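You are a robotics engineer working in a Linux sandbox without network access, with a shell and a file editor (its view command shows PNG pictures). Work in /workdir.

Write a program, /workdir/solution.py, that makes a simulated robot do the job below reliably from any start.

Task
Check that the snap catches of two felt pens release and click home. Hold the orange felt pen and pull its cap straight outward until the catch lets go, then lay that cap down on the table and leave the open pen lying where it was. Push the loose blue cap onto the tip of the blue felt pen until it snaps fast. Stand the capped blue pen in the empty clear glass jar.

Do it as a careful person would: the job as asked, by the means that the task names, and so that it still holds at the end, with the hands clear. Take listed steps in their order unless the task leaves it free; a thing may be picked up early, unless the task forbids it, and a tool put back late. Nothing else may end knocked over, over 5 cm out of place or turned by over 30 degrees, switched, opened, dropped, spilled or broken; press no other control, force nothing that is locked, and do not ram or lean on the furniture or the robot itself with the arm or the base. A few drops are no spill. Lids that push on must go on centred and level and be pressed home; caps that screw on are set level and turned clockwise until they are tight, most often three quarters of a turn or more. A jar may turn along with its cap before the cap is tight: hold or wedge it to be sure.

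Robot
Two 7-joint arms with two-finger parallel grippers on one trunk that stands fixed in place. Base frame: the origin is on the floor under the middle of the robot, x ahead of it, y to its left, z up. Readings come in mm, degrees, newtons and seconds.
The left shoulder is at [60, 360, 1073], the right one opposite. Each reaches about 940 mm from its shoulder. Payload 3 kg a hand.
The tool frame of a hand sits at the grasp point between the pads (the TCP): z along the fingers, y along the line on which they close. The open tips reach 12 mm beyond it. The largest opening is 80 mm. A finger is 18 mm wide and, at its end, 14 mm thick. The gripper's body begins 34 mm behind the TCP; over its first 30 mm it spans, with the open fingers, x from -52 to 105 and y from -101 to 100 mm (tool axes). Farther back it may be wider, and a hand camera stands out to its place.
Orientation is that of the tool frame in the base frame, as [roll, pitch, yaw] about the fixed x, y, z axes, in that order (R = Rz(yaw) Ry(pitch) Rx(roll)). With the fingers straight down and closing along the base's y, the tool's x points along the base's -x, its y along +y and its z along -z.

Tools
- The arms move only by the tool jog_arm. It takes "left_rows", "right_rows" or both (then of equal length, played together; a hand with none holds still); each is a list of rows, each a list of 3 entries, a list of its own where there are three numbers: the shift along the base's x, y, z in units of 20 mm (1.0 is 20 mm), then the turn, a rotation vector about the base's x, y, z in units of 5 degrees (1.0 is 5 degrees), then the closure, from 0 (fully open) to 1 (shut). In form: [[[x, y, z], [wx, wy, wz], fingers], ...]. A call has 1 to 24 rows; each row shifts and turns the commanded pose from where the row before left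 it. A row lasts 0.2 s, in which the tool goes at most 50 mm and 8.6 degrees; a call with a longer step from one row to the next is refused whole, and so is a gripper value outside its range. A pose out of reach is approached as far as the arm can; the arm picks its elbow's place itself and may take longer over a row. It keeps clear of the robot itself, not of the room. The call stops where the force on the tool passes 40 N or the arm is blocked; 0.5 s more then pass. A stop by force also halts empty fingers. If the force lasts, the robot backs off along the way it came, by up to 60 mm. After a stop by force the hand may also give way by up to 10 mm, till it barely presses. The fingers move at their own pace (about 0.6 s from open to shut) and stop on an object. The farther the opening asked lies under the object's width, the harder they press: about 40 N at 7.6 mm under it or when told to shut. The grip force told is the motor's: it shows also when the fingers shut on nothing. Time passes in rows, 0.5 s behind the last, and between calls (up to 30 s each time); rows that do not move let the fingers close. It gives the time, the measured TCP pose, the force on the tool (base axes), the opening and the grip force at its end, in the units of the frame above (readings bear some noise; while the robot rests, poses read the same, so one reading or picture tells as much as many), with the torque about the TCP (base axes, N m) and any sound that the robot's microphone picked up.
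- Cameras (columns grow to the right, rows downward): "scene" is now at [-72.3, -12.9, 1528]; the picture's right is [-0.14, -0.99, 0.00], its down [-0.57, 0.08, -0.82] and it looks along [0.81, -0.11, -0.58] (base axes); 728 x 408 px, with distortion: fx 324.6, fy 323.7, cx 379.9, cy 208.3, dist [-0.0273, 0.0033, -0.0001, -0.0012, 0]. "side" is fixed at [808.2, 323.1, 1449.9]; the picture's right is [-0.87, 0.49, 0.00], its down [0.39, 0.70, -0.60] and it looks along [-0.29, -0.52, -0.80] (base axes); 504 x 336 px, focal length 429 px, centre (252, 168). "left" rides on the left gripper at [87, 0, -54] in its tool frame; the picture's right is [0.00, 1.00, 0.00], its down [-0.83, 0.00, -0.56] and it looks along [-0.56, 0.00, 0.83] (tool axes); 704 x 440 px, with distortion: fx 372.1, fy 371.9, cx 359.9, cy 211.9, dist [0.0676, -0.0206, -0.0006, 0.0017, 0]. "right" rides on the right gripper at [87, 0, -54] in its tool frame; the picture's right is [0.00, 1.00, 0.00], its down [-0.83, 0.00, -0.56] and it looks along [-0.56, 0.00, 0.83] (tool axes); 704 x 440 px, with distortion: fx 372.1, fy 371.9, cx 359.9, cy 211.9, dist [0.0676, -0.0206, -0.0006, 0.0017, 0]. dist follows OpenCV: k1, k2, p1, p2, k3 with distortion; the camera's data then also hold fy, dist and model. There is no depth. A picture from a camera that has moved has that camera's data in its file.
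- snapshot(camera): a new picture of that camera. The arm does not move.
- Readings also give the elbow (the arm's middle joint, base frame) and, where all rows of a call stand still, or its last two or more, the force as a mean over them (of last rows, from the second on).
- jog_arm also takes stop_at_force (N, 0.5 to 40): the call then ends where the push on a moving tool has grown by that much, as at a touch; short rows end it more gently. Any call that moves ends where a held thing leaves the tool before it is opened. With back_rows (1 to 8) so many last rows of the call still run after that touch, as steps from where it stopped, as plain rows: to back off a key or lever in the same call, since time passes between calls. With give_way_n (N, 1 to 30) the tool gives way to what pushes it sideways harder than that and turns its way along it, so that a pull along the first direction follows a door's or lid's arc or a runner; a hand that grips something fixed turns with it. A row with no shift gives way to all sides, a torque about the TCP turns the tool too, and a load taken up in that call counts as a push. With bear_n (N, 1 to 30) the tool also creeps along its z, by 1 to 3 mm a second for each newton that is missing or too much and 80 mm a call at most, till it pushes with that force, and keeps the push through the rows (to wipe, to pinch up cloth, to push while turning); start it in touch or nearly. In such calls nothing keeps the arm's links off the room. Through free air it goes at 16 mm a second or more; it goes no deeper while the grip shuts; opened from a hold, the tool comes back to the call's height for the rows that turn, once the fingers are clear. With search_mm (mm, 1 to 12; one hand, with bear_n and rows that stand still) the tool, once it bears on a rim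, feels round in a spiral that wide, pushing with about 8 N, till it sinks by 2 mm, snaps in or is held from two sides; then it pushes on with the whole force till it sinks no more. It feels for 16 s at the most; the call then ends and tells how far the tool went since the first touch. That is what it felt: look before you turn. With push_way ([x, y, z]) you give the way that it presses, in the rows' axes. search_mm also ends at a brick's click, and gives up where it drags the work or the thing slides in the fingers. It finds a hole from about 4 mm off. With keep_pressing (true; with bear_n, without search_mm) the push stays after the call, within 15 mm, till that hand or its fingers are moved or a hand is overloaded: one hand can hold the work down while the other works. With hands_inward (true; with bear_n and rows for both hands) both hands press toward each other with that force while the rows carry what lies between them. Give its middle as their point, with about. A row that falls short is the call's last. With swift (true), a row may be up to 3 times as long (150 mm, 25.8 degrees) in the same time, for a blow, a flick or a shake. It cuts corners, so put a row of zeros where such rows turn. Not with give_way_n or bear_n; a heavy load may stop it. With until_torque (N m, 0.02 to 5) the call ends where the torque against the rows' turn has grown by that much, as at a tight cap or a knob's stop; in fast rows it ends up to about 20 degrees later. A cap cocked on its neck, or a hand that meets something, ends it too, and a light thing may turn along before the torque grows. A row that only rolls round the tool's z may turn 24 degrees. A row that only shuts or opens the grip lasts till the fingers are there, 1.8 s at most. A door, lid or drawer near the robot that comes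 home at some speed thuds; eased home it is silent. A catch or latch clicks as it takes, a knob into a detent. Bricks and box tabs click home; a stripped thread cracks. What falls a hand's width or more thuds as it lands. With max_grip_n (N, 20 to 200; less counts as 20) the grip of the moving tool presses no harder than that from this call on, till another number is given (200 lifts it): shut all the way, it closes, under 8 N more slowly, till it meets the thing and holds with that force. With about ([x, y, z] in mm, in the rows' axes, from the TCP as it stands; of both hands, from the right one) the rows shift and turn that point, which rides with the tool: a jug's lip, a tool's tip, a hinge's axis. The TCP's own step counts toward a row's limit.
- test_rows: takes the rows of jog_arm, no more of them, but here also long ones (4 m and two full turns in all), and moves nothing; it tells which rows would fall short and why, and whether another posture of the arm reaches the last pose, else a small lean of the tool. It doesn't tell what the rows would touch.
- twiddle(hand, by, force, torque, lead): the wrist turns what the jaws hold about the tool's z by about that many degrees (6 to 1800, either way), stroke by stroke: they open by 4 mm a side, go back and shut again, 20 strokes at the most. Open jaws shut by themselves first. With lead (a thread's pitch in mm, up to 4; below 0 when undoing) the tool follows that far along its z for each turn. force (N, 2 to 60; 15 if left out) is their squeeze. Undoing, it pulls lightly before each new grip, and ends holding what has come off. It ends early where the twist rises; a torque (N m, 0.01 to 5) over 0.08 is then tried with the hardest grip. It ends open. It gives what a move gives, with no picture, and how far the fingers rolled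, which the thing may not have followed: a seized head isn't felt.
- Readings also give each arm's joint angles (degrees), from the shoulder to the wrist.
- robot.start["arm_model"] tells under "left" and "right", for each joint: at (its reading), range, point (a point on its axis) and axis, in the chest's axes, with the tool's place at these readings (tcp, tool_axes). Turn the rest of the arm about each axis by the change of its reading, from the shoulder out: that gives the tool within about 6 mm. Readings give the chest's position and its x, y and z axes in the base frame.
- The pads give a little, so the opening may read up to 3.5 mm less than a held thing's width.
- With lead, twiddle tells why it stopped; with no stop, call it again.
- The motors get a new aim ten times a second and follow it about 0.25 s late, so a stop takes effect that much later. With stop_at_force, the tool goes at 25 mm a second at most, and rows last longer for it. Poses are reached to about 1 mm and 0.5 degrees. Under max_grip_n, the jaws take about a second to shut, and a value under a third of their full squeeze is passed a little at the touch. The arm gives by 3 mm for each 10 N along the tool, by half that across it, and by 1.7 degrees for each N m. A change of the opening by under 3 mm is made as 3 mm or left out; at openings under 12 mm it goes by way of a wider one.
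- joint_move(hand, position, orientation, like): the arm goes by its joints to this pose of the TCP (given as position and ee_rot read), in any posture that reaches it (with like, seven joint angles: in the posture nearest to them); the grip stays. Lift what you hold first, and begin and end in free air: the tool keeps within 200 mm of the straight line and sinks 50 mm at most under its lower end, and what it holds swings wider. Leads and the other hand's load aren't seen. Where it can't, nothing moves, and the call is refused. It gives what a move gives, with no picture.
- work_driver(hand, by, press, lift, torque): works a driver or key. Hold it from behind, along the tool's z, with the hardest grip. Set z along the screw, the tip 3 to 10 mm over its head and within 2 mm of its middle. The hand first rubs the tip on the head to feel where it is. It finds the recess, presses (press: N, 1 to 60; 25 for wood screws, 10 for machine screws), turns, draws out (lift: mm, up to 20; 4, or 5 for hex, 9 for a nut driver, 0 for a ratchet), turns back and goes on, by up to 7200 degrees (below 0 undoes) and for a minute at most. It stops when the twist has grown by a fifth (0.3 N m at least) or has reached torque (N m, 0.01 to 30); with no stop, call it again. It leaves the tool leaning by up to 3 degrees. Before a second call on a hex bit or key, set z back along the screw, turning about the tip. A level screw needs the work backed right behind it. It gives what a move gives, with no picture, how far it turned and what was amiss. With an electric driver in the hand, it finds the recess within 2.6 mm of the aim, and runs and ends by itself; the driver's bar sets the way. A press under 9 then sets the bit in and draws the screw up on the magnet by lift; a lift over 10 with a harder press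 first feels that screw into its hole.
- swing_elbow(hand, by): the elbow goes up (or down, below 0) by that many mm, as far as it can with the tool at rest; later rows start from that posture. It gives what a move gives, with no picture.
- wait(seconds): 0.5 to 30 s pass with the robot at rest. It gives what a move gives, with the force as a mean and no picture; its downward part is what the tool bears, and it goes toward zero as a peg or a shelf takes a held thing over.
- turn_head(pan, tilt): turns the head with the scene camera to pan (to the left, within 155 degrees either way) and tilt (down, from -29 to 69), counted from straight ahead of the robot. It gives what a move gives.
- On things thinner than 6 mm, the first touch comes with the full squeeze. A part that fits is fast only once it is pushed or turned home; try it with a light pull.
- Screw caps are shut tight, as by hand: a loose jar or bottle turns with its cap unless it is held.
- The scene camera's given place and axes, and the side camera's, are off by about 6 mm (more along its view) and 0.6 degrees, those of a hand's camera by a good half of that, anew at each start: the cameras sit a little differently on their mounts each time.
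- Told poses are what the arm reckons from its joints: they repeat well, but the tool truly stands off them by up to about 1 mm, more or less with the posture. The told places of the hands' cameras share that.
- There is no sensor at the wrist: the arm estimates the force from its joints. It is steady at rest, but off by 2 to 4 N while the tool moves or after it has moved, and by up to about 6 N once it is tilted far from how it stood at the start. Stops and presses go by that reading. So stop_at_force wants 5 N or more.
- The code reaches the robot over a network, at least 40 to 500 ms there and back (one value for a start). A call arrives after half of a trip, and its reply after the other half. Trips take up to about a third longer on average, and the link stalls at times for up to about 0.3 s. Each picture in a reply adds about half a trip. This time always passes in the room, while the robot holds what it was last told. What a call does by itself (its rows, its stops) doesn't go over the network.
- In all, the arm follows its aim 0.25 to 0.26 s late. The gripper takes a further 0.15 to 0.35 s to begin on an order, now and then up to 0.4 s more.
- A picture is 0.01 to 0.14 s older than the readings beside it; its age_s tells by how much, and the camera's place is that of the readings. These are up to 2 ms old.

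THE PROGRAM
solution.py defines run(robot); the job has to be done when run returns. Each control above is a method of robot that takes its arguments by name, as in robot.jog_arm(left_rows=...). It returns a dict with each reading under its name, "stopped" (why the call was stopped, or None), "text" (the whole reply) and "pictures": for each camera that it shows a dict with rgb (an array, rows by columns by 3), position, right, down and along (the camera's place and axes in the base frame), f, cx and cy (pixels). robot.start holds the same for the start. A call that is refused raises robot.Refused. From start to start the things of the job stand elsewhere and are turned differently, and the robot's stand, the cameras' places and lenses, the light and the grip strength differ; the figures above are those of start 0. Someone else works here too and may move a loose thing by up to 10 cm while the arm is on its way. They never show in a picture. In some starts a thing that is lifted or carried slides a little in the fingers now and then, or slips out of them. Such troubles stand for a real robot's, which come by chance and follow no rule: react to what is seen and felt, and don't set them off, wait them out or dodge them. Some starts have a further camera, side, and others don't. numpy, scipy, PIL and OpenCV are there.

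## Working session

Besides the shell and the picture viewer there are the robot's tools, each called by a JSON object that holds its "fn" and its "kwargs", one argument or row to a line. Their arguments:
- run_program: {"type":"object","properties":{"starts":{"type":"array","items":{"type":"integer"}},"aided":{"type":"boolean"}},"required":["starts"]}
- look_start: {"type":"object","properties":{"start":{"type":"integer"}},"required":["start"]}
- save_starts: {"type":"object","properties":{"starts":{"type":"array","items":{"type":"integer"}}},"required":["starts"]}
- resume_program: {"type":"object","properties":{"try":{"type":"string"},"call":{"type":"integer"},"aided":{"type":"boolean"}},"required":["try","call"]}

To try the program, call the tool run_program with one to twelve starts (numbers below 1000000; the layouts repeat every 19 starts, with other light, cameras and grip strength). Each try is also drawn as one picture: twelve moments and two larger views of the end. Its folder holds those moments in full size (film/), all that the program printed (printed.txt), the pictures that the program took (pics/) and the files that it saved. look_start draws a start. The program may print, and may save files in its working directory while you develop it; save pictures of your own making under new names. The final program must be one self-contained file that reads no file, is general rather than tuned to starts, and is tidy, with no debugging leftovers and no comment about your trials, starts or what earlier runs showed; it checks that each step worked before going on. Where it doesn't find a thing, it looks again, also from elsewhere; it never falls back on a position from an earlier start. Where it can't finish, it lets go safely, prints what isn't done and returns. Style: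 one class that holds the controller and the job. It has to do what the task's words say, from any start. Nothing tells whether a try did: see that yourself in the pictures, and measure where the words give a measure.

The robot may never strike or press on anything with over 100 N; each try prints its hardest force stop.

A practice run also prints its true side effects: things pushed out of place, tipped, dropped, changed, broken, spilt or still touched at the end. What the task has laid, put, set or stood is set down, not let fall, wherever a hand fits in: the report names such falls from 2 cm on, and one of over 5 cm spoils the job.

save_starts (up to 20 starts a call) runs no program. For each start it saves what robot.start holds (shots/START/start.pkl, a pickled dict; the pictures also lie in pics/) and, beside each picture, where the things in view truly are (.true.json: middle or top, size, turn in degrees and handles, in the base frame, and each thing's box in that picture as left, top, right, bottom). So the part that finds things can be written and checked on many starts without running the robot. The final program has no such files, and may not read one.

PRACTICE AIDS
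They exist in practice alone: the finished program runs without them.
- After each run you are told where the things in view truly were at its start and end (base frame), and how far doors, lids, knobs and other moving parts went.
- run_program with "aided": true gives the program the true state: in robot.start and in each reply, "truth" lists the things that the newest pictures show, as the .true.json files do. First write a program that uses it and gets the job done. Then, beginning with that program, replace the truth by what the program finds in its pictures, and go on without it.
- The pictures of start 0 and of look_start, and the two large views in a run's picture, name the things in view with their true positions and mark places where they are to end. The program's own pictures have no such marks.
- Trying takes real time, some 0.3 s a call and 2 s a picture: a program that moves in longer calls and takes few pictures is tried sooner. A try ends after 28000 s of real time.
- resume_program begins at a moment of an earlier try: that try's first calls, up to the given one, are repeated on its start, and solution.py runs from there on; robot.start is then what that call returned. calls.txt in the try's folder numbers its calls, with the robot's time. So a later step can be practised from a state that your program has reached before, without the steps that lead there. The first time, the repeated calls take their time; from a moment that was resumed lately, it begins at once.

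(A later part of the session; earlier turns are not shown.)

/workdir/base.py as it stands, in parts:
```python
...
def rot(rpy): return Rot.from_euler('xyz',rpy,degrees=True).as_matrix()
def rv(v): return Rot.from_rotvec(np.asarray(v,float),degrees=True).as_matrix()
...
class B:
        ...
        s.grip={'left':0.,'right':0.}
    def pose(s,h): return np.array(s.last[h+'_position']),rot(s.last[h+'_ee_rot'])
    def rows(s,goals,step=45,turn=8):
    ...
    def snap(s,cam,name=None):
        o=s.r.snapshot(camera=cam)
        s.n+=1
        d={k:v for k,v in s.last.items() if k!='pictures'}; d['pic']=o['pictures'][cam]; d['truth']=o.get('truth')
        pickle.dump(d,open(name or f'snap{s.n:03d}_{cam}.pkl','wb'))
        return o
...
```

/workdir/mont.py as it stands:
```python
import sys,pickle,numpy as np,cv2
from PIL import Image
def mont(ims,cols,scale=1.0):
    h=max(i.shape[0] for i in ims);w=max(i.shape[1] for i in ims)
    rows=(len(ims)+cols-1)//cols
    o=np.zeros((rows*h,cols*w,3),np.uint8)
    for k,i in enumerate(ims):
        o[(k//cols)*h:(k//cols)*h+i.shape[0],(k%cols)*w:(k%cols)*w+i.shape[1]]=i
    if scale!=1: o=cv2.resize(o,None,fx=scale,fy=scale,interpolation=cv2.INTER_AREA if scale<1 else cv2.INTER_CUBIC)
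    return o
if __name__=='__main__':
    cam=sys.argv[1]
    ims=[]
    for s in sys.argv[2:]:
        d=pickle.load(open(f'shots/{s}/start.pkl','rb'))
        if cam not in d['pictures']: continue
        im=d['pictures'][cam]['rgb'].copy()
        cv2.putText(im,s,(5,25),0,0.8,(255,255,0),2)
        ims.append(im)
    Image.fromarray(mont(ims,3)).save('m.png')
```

View /workdir/m.png

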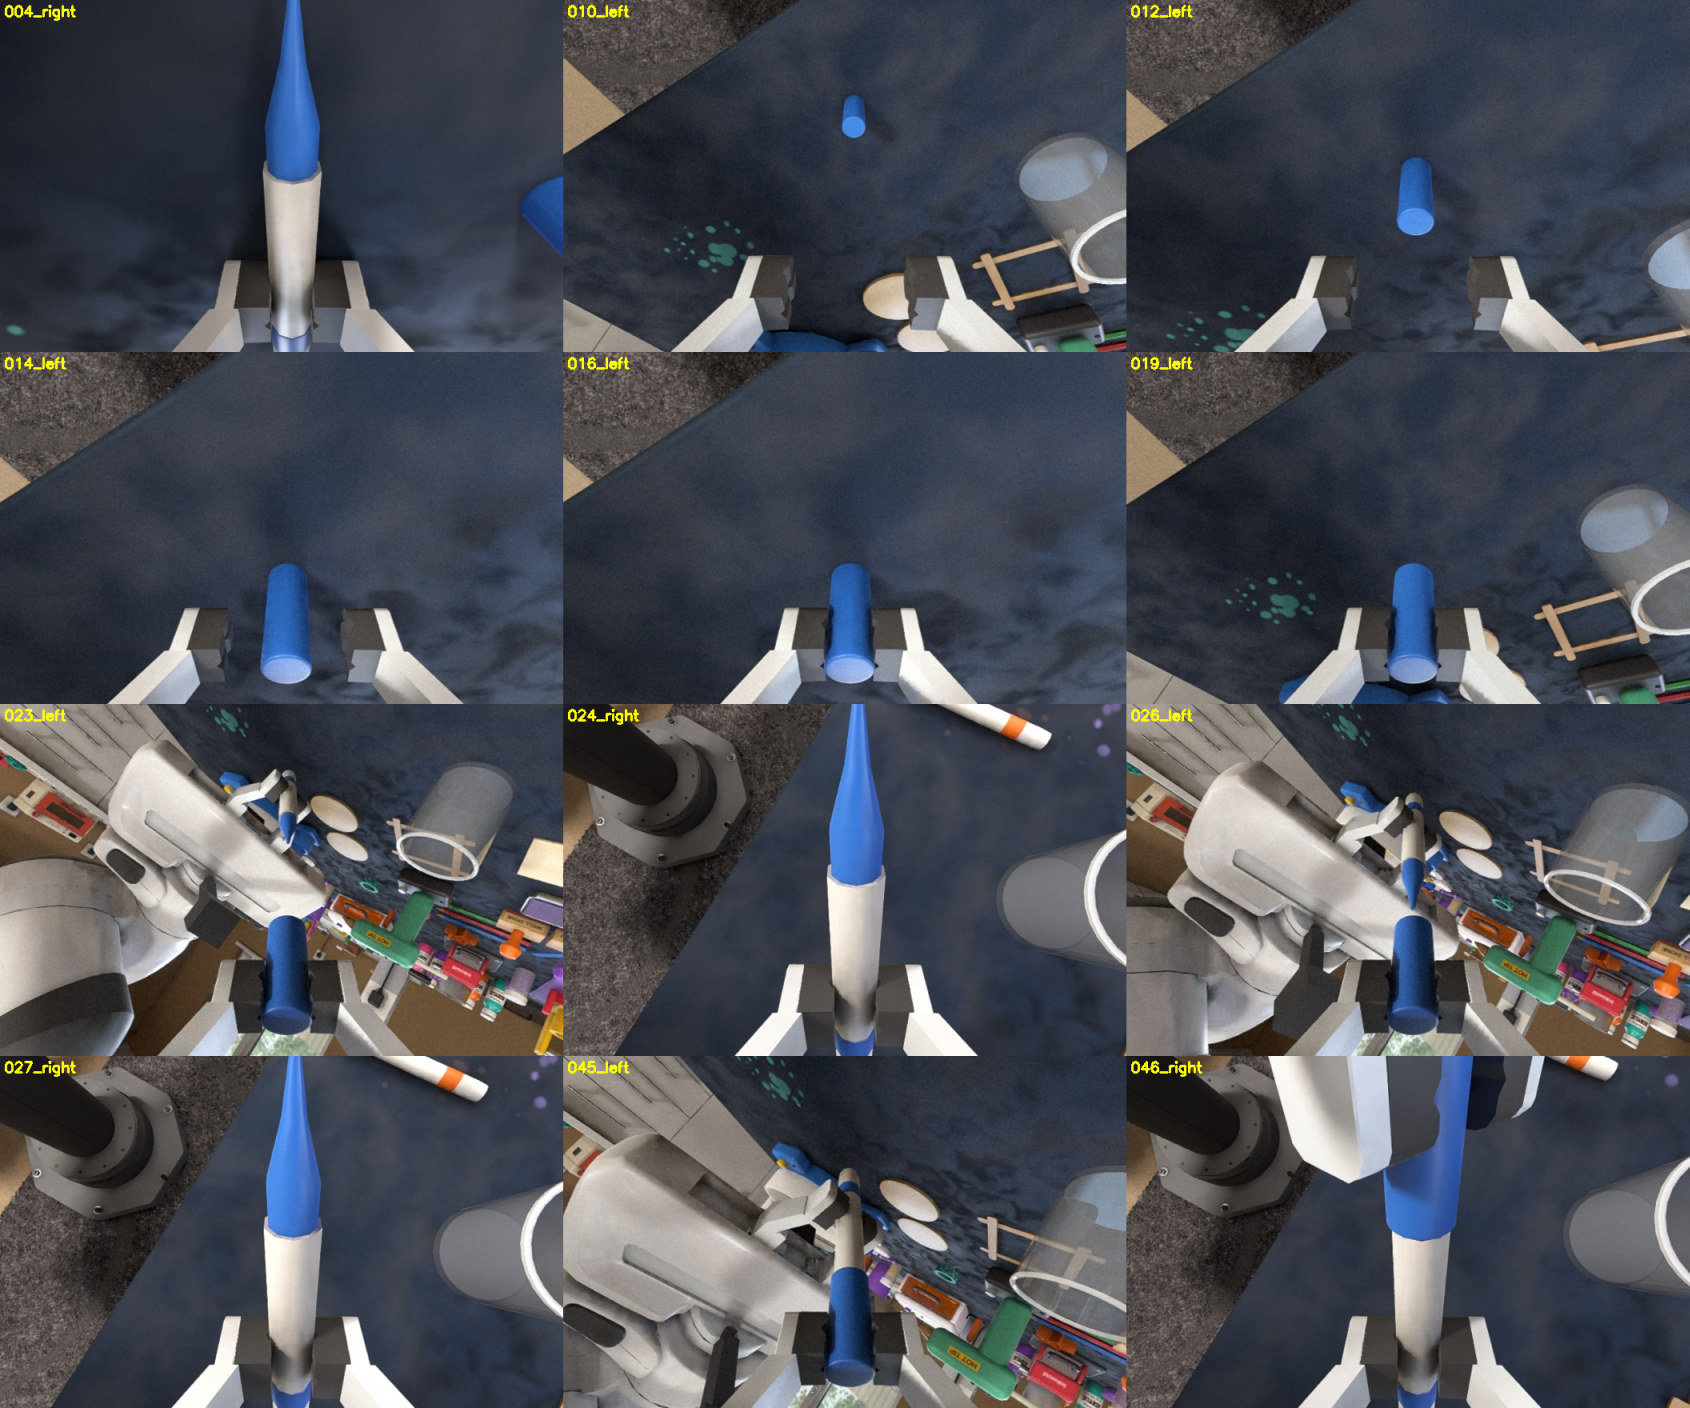

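```bash
cd /workdir; cat > f1.py <<'E'
import pickle,numpy as np,cv2
from PIL import Image
from mont import mont
from base import *
def proj(c,P):
    P=np.atleast_2d(P)-c['position']; z=P@c['along']; x=P@c['right']/z; y=P@c['down']/z
    k1,k2,p1,p2,k3=c.get('dist',np.zeros(5)); r=x*x+y*y; g=1+k1*r+k2*r*r+k3*r**3
    return np.c_[c['cx']+c['f']*(x*g+2*p1*x*y+p2*(r+2*x*x)),c['cy']+c.get('fy',c['f'])*(y*g+p1*(r+2*y*y)+2*p2*x*y)]
if __name__=='__main__':
  ims=[]
  for s in range(20):
    d=pickle.load(open(f'shots/{s}/start.pkl','rb'))
    for h in ('left','right'):
        c=d['pictures'][h]; p=np.array(d[h+'_position']);R=rot(d[h+'_ee_rot'])
        if h=='left': print(s,c['rgb'].shape,c['f'],c['cx'],c['cy'],c['dist'],np.round((c['position']-p)@R,1),np.round(c['along']@R,3), d['pictures']['scene']['f'])
        Q=np.array([[9,-40,12],[9,-40,-6],[-9,-40,-6],[9,-49,-6],[9,-49,12]],float)
        u=proj(c,Q@R.T+p); S=2
        x0,y0=int(u[1,0])-100,int(u[1,1])-65
        im=cv2.resize(cv2.copyMakeBorder(c['rgb'],0,100,0,0,0)[y0:y0+140,x0:x0+130],None,fx=S,fy=S,interpolation=cv2.INTER_CUBIC)
        im=(255*(im/255.)**0.7).astype(np.uint8)
        for q in u: cv2.circle(im,(int((q[0]-x0+.5)*S),int((q[1]-y0+.5)*S)),2,(255,0,0),-1)
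        cv2.putText(im,f'{s}{h[0]}',(5,20),0,0.6,(255,255,0),2)
        ims.append(im)
  Image.fromarray(mont(ims,8)).save('m.png')
E
python3 f1.py
```

```text
0 (440, 704, 3) 372.1 359.9 211.9 [ 0.0676 -0.0206 -0.0006  0.0017  0.    ] [ 86.8   0.6 -53. ] [-0.562  0.     0.828] 324.6
1 (440, 704, 3) 372.1 359.9 211.9 [ 0.0676 -0.0206 -0.0006  0.0017  0.    ] [ 86.8  -0.1 -53.1] [-0.561 -0.     0.828] 357.1
2 (440, 704, 3) 372.1 359.9 211.9 [ 0.0676 -0.0206 -0.0006  0.0017  0.    ] [ 86.1   0.3 -53. ] [-0.562 -0.     0.827] 273.0
3 (440, 704, 3) 372.1 359.9 211.9 [ 0.0676 -0.0206 -0.0006  0.0017  0.    ] [ 86.2  -0.1 -53.2] [-0.562 -0.001  0.827] 306.0
4 (440, 704, 3) 372.1 359.9 211.9 [ 0.0676 -0.0206 -0.0006  0.0017  0.    ] [ 86.    0.1 -53. ] [-0.562 -0.001  0.827] 271.4
5 (440, 704, 3) 372.1 359.9 211.9 [ 0.0676 -0.0206 -0.0006  0.0017  0.    ] [ 87.    0.2 -52.8] [-0.564 -0.     0.826] 299.7
6 (440, 704, 3) 372.1 359.9 211.9 [ 0.0676 -0.0206 -0.0006  0.0017  0.    ] [ 86.5   0.5 -52.8] [-0.563 -0.001  0.826] 295.8
7 (440, 704, 3) 372.1 359.9 211.9 [ 0.0676 -0.0206 -0.0006  0.0017  0.    ] [ 86.5   0.5 -53.1] [-0.562 -0.001  0.827] 356.5
8 (440, 704, 3) 372.1 359.9 211.9 [ 0.0676 -0.0206 -0.0006  0.0017  0.    ] [ 87.1   0.2 -52.9] [-0.561 -0.001  0.828] 367.8
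9 (440, 704, 3) 372.1 359.9 211.9 [ 0.0676 -0.0206 -0.0006  0.0017  0.    ] [ 86.2   0.5 -53.2] [-0.561 -0.     0.828] 297.2
10 (440, 704, 3) 372.1 359.9 211.9 [ 0.0676 -0.0206 -0.0006  0.0017  0.    ] [ 86.2  -0.  -53.4] [-0.563  0.001  0.827] 298.2
11 (440, 704, 3) 372.1 359.9 211.9 [ 0.0676 -0.0206 -0.0006  0.0017  0.    ] [ 87.   -0.3 -52.9] [-0.563  0.     0.827] 273.4
12 (440, 704, 3) 372.1 359.9 211.9 [ 0.0676 -0.0206 -0.0006  0.0017  0.    ] [ 86.8  -0.7 -53.1] [-0.563  0.     0.827] 336.2
13 (440, 704, 3) 372.1 359.9 211.9 [ 0.0676 -0.0206 -0.0006  0.0017  0.    ] [ 86.8  -0.4 -53. ] [-0.562  0.002  0.827] 306.7
14 (440, 704, 3) 372.1 359.9 211.9 [ 0.0676 -0.0206 -0.0006  0.0017  0.    ] [ 86.9  -0.3 -52.7] [-0.562  0.002  0.827] 276.8
15 (440, 704, 3) 372.1 359.9 211.9 [ 0.0676 -0.0206 -0.0006  0.0017  0.    ] [ 86.1   0.1 -53. ] [-0.563 -0.     0.826] 299.7
16 (440, 704, 3) 372.1 359.9 211.9 [ 0.0676 -0.0206 -0.0006  0.0017  0.    ] [ 86.7   0.2 -52.9] [-0.562 -0.001  0.827] 289.2
17 (440, 704, 3) 372.1 359.9 211.9 [ 0.0676 -0.0206 -0.0006  0.0017  0.    ] [ 86.9   0.6 -53.2] [-0.561 -0.     0.828] 268.1
18 (440, 704, 3) 372.1 359.9 211.9 [ 0.0676 -0.0206 -0.0006  0.0017  0.    ] [ 86.4  -0.1 -53.4] [-0.561  0.     0.828] 328.9
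19 (440, 704, 3) 372.1 359.9 211.9 [ 0.0676 -0.0206 -0.0006  0.0017  0.    ] [ 86.7   0.4 -53. ] [-0.564  0.001  0.826] 278.5
```

View /workdir/m.png

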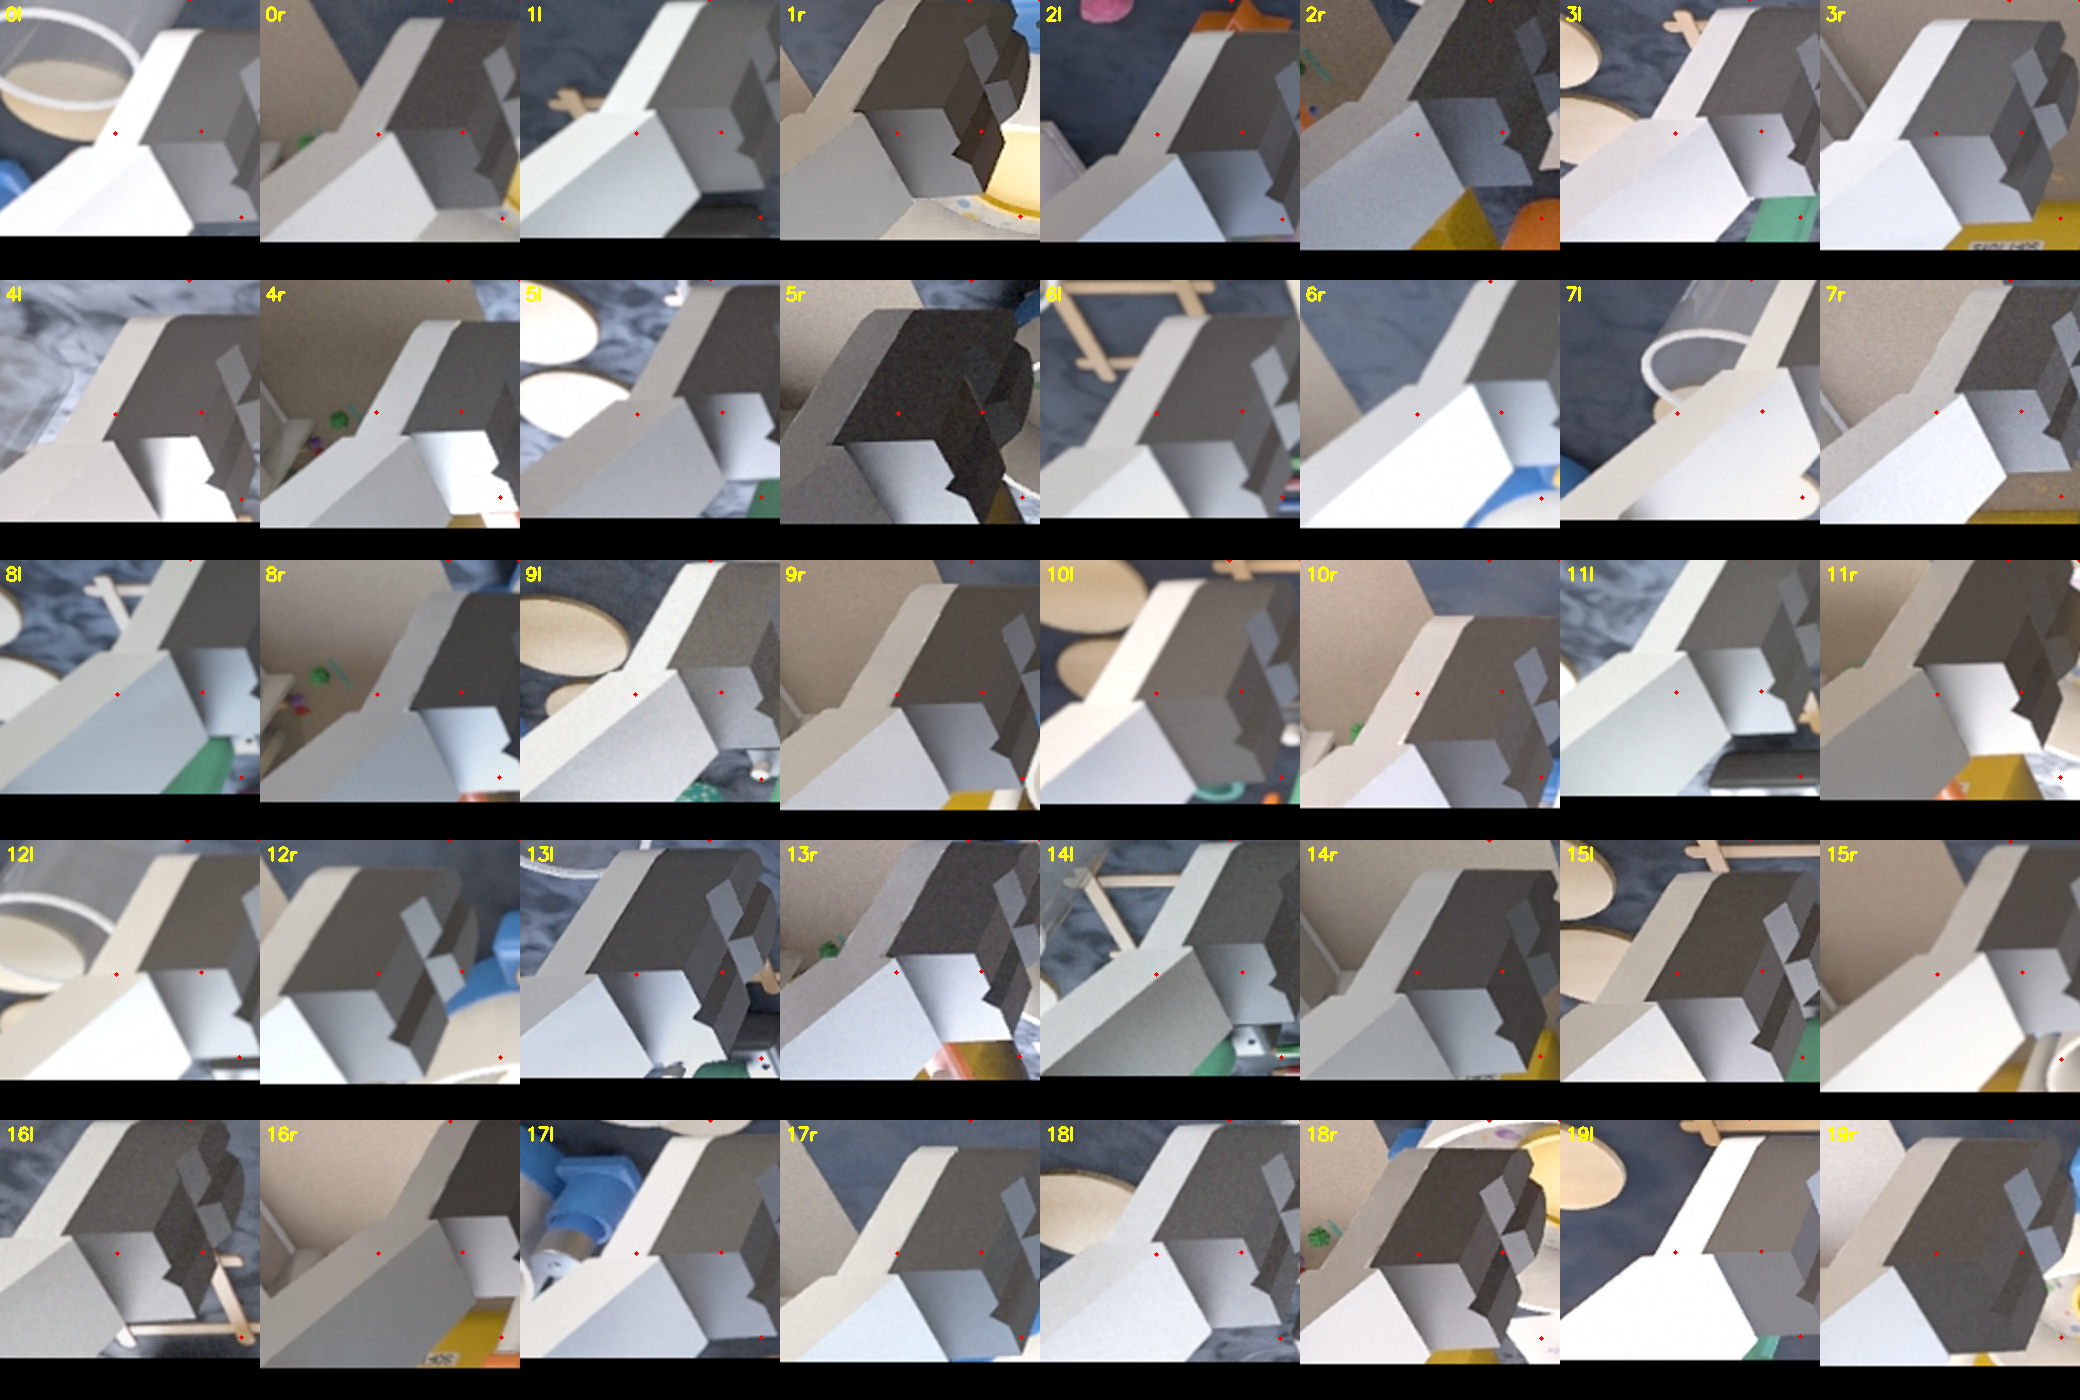

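```bash
cd /workdir; cat > f2.py <<'E'
import pickle,numpy as np,cv2,glob
from PIL import Image
from base import *
for f in sorted(glob.glob('runs/004_start9/snap*_left.pkl'))[:9]:
    d=pickle.load(open(f,'rb'));c=d['pic'];h='left';p=np.array(d[h+'_position']);R=rot(d[h+'_ee_rot'])
    print(np.round((c['position']-p)@R,1),np.round(c['along']@R,3),np.round(c['right']@R,3))
d=pickle.load(open('shots/18/start.pkl','rb'));c=d['pictures']['right']
S=6
ims=[]
for x0 in (70,490):
    im=cv2.resize(c['rgb'][315:440,x0:x0+160],None,fx=S,fy=S,interpolation=cv2.INTER_CUBIC)
    im=(255*(im/255.)**0.7).astype(np.uint8)
    for x in range(x0,x0+160,10):
        cv2.putText(im,str(x),(int((x-x0+.5)*S),12),0,0.4,(255,255,0),1)
        for y in range(320,440,10): cv2.circle(im,(int((x-x0+.5)*S),int((y-315+.5)*S)),1,(255,0,0),-1)
    for y in range(320,440,10): cv2.putText(im,str(y),(0,int((y-315+.5)*S)),0,0.4,(255,255,0),1)
    ims.append(im)
Image.fromarray(np.hstack(ims)).save('m.png')
E
python3 f2.py
```

```text
[ 86.7   0.2 -52.8] [-0.563 -0.002  0.826] [-0.001  1.     0.002]
[ 87.1   0.5 -52.5] [-0.562 -0.001  0.827] [-0.002  1.     0.   ]
[ 86.7   0.6 -52.6] [-0.561 -0.002  0.828] [-0.001  1.     0.001]
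[ 86.7   0.6 -52.8] [-0.563 -0.002  0.827] [-0.001  1.     0.001]
[ 86.8   0.7 -53.1] [-0.563 -0.002  0.827] [-0.002  1.     0.001]
[ 86.8   0.9 -53.4] [-0.561 -0.001  0.828] [0.    1.    0.002]
[ 87.2   0.6 -53.4] [-0.561 -0.001  0.828] [-0.001  1.     0.001]
[ 86.7   0.7 -53.8] [-0.561 -0.     0.828] [0.    1.    0.001]
[ 86.8   0.8 -53.4] [-0.561 -0.001  0.828] [0.    1.    0.001]
```

View /workdir/m.png

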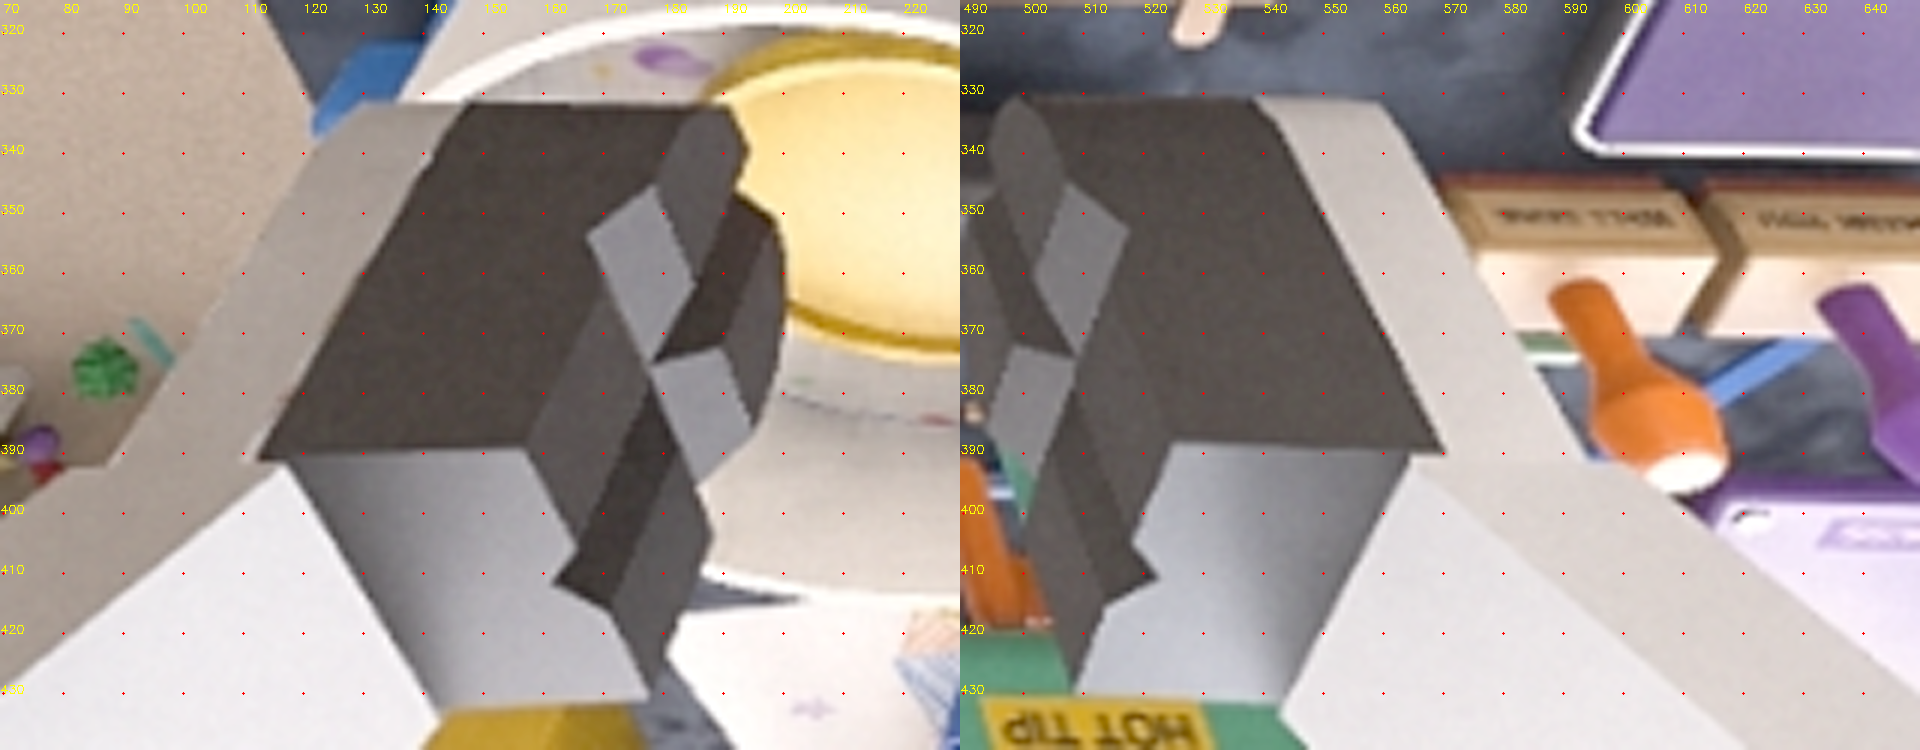

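```bash
cd /workdir; cat > f3.py <<'E'
import pickle,numpy as np,cv2
from base import *
from f1 import proj
from scipy.optimize import least_squares
d=pickle.load(open('shots/18/start.pkl','rb'));c=dict(d['pictures']['right'])
c['position']=np.array([86.6,0,-53.]);c['along']=np.array([-.562,0,.8271]);c['right']=np.array([0,1.,0]);c['down']=np.array([-.8271,0,-.562])
L=dict(A=(157.3,389),B=(177.7,431.2),C=(112.3,391.3),D=(117,391.5),E=(143,434),T1=(147.5,332),T2=(130,332),O=(87.5,392),M=(141,342),M2=(121,341))
Rr=dict(A=(524.7,388.3),B=(508.3,430),C=(570.3,390.2),D=(565,390.5),E=(542.3,433.5),T1=(538.5,330.7),T2=(558.5,331.5),O=(594,391.3),M=(545,340),M2=(564,340))
def cam(p):
    k=dict(c);k['position']=c['position']+p[:3];R=rv(c['along']*p[4])
    for a in('along','right','down'):k[a]=R@c[a]
    return k
def res(p):
    k=cam(p);w=p[3]
    return np.r_[(proj(k,np.array([[w,-39.95,-6],[-w,-39.95,-6],[w,39.95,-6],[-w,39.95,-6]]))-[L['A'],L['B'],Rr['A'],Rr['B']]).ravel()]
s=least_squares(res,[0,0,0,8.7,0]);print(s.x,s.fun.round(2));k=cam(s.x);w=s.x[3]
for n in L:
  for nm,ax,val in (('x',0,w),('z',2,-6)):
    def r(q):
        P=np.insert(q,ax,val);return (proj(k,np.array([P*[1,-1,1],P]))-[L[n],Rr[n]]).ravel()
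    t=least_squares(r,[45,0] if ax==0 else [0,45]);print(n,nm,np.insert(t.x,ax,val).round(2),t.fun.round(1))
E
python3 f3.py
```

```text
[0.52969127 4.2345047  0.09759909 8.79454047 0.11454617] [-0.47  0.31  0.52 -0.39  0.25  0.03 -0.28  0.01]
A x [ 8.79 39.89 -5.96] [-0.1  0.1 -0.1 -0.1]
A z [ 8.85 39.86 -6.  ] [-0.1  0.1 -0.1 -0.1]
B x [  8.79  32.7  -14.6 ] [-3.9 -0.3 -3.9 -0. ]
B z [-8.88 40.06 -6.  ] [ 0.1 -0.2  0.1  0.2]
C x [ 8.79 49.32 -6.21] [-0.5 -0.  -0.5 -0. ]
C z [ 8.42 49.55 -6.  ] [-0.4  0.  -0.4  0. ]
D x [ 8.79 48.23 -6.3 ] [-0.2  0.  -0.2 -0.1]
D z [ 8.29 48.54 -6.  ] [-0.1  0.1 -0.1 -0. ]
E x [  8.79  39.15 -15.04] [-3.7  0.1 -3.7 -0.4]
E z [-9.98 48.53 -6.  ] [ 0.6  0.2  0.6 -0.2]
T1 x [ 8.79 49.01  9.05] [ 0.4 -0.2  0.4  0.2]
T1 z [27.75 37.12 -6.  ] [-5.2  0.2 -5.2  0.4]
T2 x [ 8.79 53.56  9.04] [-0.9  0.2 -0.9 -0.3]
T2 z [27.7  40.59 -6.  ] [-6.5  0.7 -6.5  0. ]
O x [ 8.79 54.33 -6.3 ] [ 0.1  0.2  0.1 -0.2]
O z [ 8.3  54.67 -6.  ] [ 0.2  0.2  0.2 -0.2]
M x [ 8.79 49.32  6.25] [-0.1 -0.5 -0.1  0.5]
M z [24.94 39.13 -6.  ] [-4.7 -0.2 -4.7  0.7]
M2 x [ 8.79 54.06  6.48] [0.5 0.  0.5 0. ]
M2 z [25.19 42.71 -6.  ] [-4.3  0.3 -4.3  0.1]
```

{"fn": "save_starts", "kwargs": {
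  "starts": [20,21,22,23,24,25,26,27,28,29,30,31,32,33,34,35,36,37,38,39]
}}

```text
shots/20: start.pkl, pics/000_scene.true.json, pics/000_right.true.json, pics/000_left.true.json, pics/000_side.true.json
shots/21: start.pkl, pics/000_scene.true.json, pics/000_right.true.json, pics/000_left.true.json, pics/000_side.true.json
shots/22: start.pkl, pics/000_scene.true.json, pics/000_right.true.json, pics/000_left.true.json, pics/000_side.true.json
shots/23: start.pkl, pics/000_scene.true.json, pics/000_right.true.json, pics/000_left.true.json, pics/000_side.true.json
shots/24: start.pkl, pics/000_scene.true.json, pics/000_right.true.json, pics/000_left.true.json, pics/000_side.true.json
shots/25: start.pkl, pics/000_scene.true.json, pics/000_right.true.json, pics/000_left.true.json, pics/000_side.true.json
shots/26: start.pkl, pics/000_scene.true.json, pics/000_right.true.json, pics/000_left.true.json, pics/000_side.true.json
shots/27: start.pkl, pics/000_scene.true.json, pics/000_right.true.json, pics/000_left.true.json, pics/000_side.true.json
shots/28: start.pkl, pics/000_scene.true.json, pics/000_right.true.json, pics/000_left.true.json, pics/000_side.true.json
shots/29: start.pkl, pics/000_scene.true.json, pics/000_right.true.json, pics/000_left.true.json, pics/000_side.true.json
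shots/30: start.pkl, pics/000_scene.true.json, pics/000_right.true.json, pics/000_left.true.json, pics/000_side.true.json
shots/31: start.pkl, pics/000_scene.true.json, pics/000_right.true.json, pics/000_left.true.json, pics/000_side.true.json
shots/32: start.pkl, pics/000_scene.true.json, pics/000_right.true.json, pics/000_left.true.json, pics/000_side.true.json
shots/33: start.pkl, pics/000_scene.true.json, pics/000_right.true.json, pics/000_left.true.json, pics/000_side.true.json
shots/34: start.pkl, pics/000_scene.true.json, pics/000_right.true.json, pics/000_left.true.json, pics/000_side.true.json
shots/35: start.pkl, pics/000_scene.true.json, pics/000_right.true.json, pics/000_left.true.json, pics/000_side.true.json
shots/36: start.pkl, pics/000_scene.true.json, pics/000_right.true.json, pics/000_left.true.json, pics/000_side.true.json
shots/37: start.pkl, pics/000_scene.true.json, pics/000_right.true.json, pics/000_left.true.json, pics/000_side.true.json
shots/38: start.pkl, pics/000_scene.true.json, pics/000_right.true.json, pics/000_left.true.json, pics/000_side.true.json
shots/39: start.pkl, pics/000_scene.true.json, pics/000_right.true.json, pics/000_left.true.json, pics/000_side.true.json
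```

{"fn": "save_starts", "kwargs": {
  "starts": [40,41,42,43,44,45,46,47,48,49,50,51,52,53,54,55,56,57,58,59]
}}

```text
shots/40: start.pkl, pics/000_scene.true.json, pics/000_right.true.json, pics/000_left.true.json, pics/000_side.true.json
shots/41: start.pkl, pics/000_scene.true.json, pics/000_right.true.json, pics/000_left.true.json, pics/000_side.true.json
shots/42: start.pkl, pics/000_scene.true.json, pics/000_right.true.json, pics/000_left.true.json, pics/000_side.true.json
shots/43: start.pkl, pics/000_scene.true.json, pics/000_right.true.json, pics/000_left.true.json, pics/000_side.true.json
shots/44: start.pkl, pics/000_scene.true.json, pics/000_right.true.json, pics/000_left.true.json, pics/000_side.true.json
shots/45: start.pkl, pics/000_scene.true.json, pics/000_right.true.json, pics/000_left.true.json, pics/000_side.true.json
shots/46: start.pkl, pics/000_scene.true.json, pics/000_right.true.json, pics/000_left.true.json, pics/000_side.true.json
shots/47: start.pkl, pics/000_scene.true.json, pics/000_right.true.json, pics/000_left.true.json, pics/000_side.true.json
shots/48: start.pkl, pics/000_scene.true.json, pics/000_right.true.json, pics/000_left.true.json, pics/000_side.true.json
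shots/49: start.pkl, pics/000_scene.true.json, pics/000_right.true.json, pics/000_left.true.json, pics/000_side.true.json
shots/50: start.pkl, pics/000_scene.true.json, pics/000_right.true.json, pics/000_left.true.json, pics/000_side.true.json
shots/51: start.pkl, pics/000_scene.true.json, pics/000_right.true.json, pics/000_left.true.json, pics/000_side.true.json
shots/52: start.pkl, pics/000_scene.true.json, pics/000_right.true.json, pics/000_left.true.json, pics/000_side.true.json
shots/53: start.pkl, pics/000_scene.true.json, pics/000_right.true.json, pics/000_left.true.json, pics/000_side.true.json
shots/54: start.pkl, pics/000_scene.true.json, pics/000_right.true.json, pics/000_left.true.json, pics/000_side.true.json
shots/55: start.pkl, pics/000_scene.true.json, pics/000_right.true.json, pics/000_left.true.json, pics/000_side.true.json
shots/56: start.pkl, pics/000_scene.true.json, pics/000_right.true.json, pics/000_left.true.json, pics/000_side.true.json
shots/57: start.pkl, pics/000_scene.true.json, pics/000_right.true.json, pics/000_left.true.json, pics/000_side.true.json
shots/58: start.pkl, pics/000_scene.true.json, pics/000_right.true.json, pics/000_left.true.json, pics/000_side.true.json
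shots/59: start.pkl, pics/000_scene.true.json, pics/000_right.true.json, pics/000_left.true.json, pics/000_side.true.json
```

```bash
cd /workdir; cat > c1.py <<'E'
import pickle,numpy as np,cv2,json,glob
from PIL import Image
from mont import mont
ims=[]
for s in range(60):
    d=pickle.load(open(f'shots/{s}/start.pkl','rb'))
    T=json.load(open(f'shots/{s}/pics/000_right.true.json'))['things']
    pens=[t for t in T if t['name']=='felt pen']
    print(s,[t['centre'] for t in pens],[t.get('top') for t in T if 'top' in t],'side' in d['pictures'],end=' | ' if s%2==0 else '\n') if s>=38 else None
    p=[t for t in pens if t['centre'][1]<0 and 'box' in t]
    if not p: continue
    l,t,r,b=p[0]['box']; im=cv2.copyMakeBorder(d['pictures']['right']['rgb'],300,300,300,300,0)
    y=(t+b)//2+300;x=(l+r)//2+300
    im=im[y-75:y+115,x-40:x+190].copy(); cv2.putText(im,str(s),(3,16),0,0.6,(255,255,0),2); ims.append(im)
Image.fromarray(mont(ims,9)).save('m.png')
E
python3 c1.py
```

```text
38 [[666.0, 96.0, 727.0], [666.0, -200.0, 727.0]] [[740.0, -109.0, 724.0]] True | 39 [[716.0, 146.0, 727.0], [716.0, -150.0, 727.0]] [[743.0, 218.0, 724.0]] True
40 [[316.0, 146.0, 727.0], [316.0, -150.0, 727.0]] [[468.0, 64.0, 724.0]] True | 41 [[716.0, 96.0, 727.0], [716.0, -200.0, 727.0]] [[845.0, -199.0, 724.0]] True
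42 [[716.0, 96.0, 727.0], [716.0, -200.0, 727.0]] [[832.0, -90.0, 724.0]] True | 43 [[716.0, 146.0, 727.0], [716.0, -150.0, 727.0]] [[822.0, 60.0, 724.0]] True
44 [[716.0, 147.0, 727.0], [716.0, -150.0, 727.0]] [[814.0, 17.0, 724.0]] True | 45 [[716.0, 146.0, 727.0], [716.0, -150.0, 727.0]] [[772.0, -63.0, 724.0]] True
46 [[666.0, 147.0, 727.0], [666.0, -150.0, 727.0]] [[698.0, 12.0, 724.0]] True | 47 [[666.0, 146.0, 727.0], [666.0, -150.0, 727.0]] [[788.0, 45.0, 724.0]] True
48 [[666.0, 196.0, 727.0], [666.0, -100.0, 727.0]] [[681.0, 110.0, 724.0]] True | 49 [[666.0, 146.0, 727.0], [666.0, -150.0, 727.0]] [[638.0, 12.0, 724.0]] True
50 [[666.0, 97.0, 727.0], [666.0, -200.0, 727.0]] [[762.0, -84.0, 724.0]] True | 51 [[666.0, 147.0, 727.0], [666.0, -150.0, 727.0]] [[705.0, 42.0, 724.0]] True
52 [[716.0, 146.0, 727.0], [716.0, -150.0, 727.0]] [[853.0, -26.0, 724.0]] True | 53 [[716.0, 96.0, 727.0], [716.0, -200.0, 727.0]] [[674.0, -60.0, 724.0]] True
54 [[716.0, 146.0, 727.0], [716.0, -150.0, 727.0]] [[689.0, -5.0, 724.0]] True | 55 [[666.0, 146.0, 727.0], [666.0, -150.0, 727.0]] [[792.0, -121.0, 724.0]] True
56 [[666.0, 196.0, 727.0], [666.0, -100.0, 727.0]] [[743.0, 112.0, 724.0]] True | 57 [[666.0, 97.0, 727.0], [666.0, -200.0, 727.0]] [[740.0, -109.0, 724.0]] True
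58 [[716.0, 146.0, 727.0], [716.0, -150.0, 727.0]] [[743.0, 218.0, 724.0]] True | 59 [[316.0, 146.0, 727.0], [316.0, -150.0, 727.0]] [[468.0, 64.0, 724.0]] True
```

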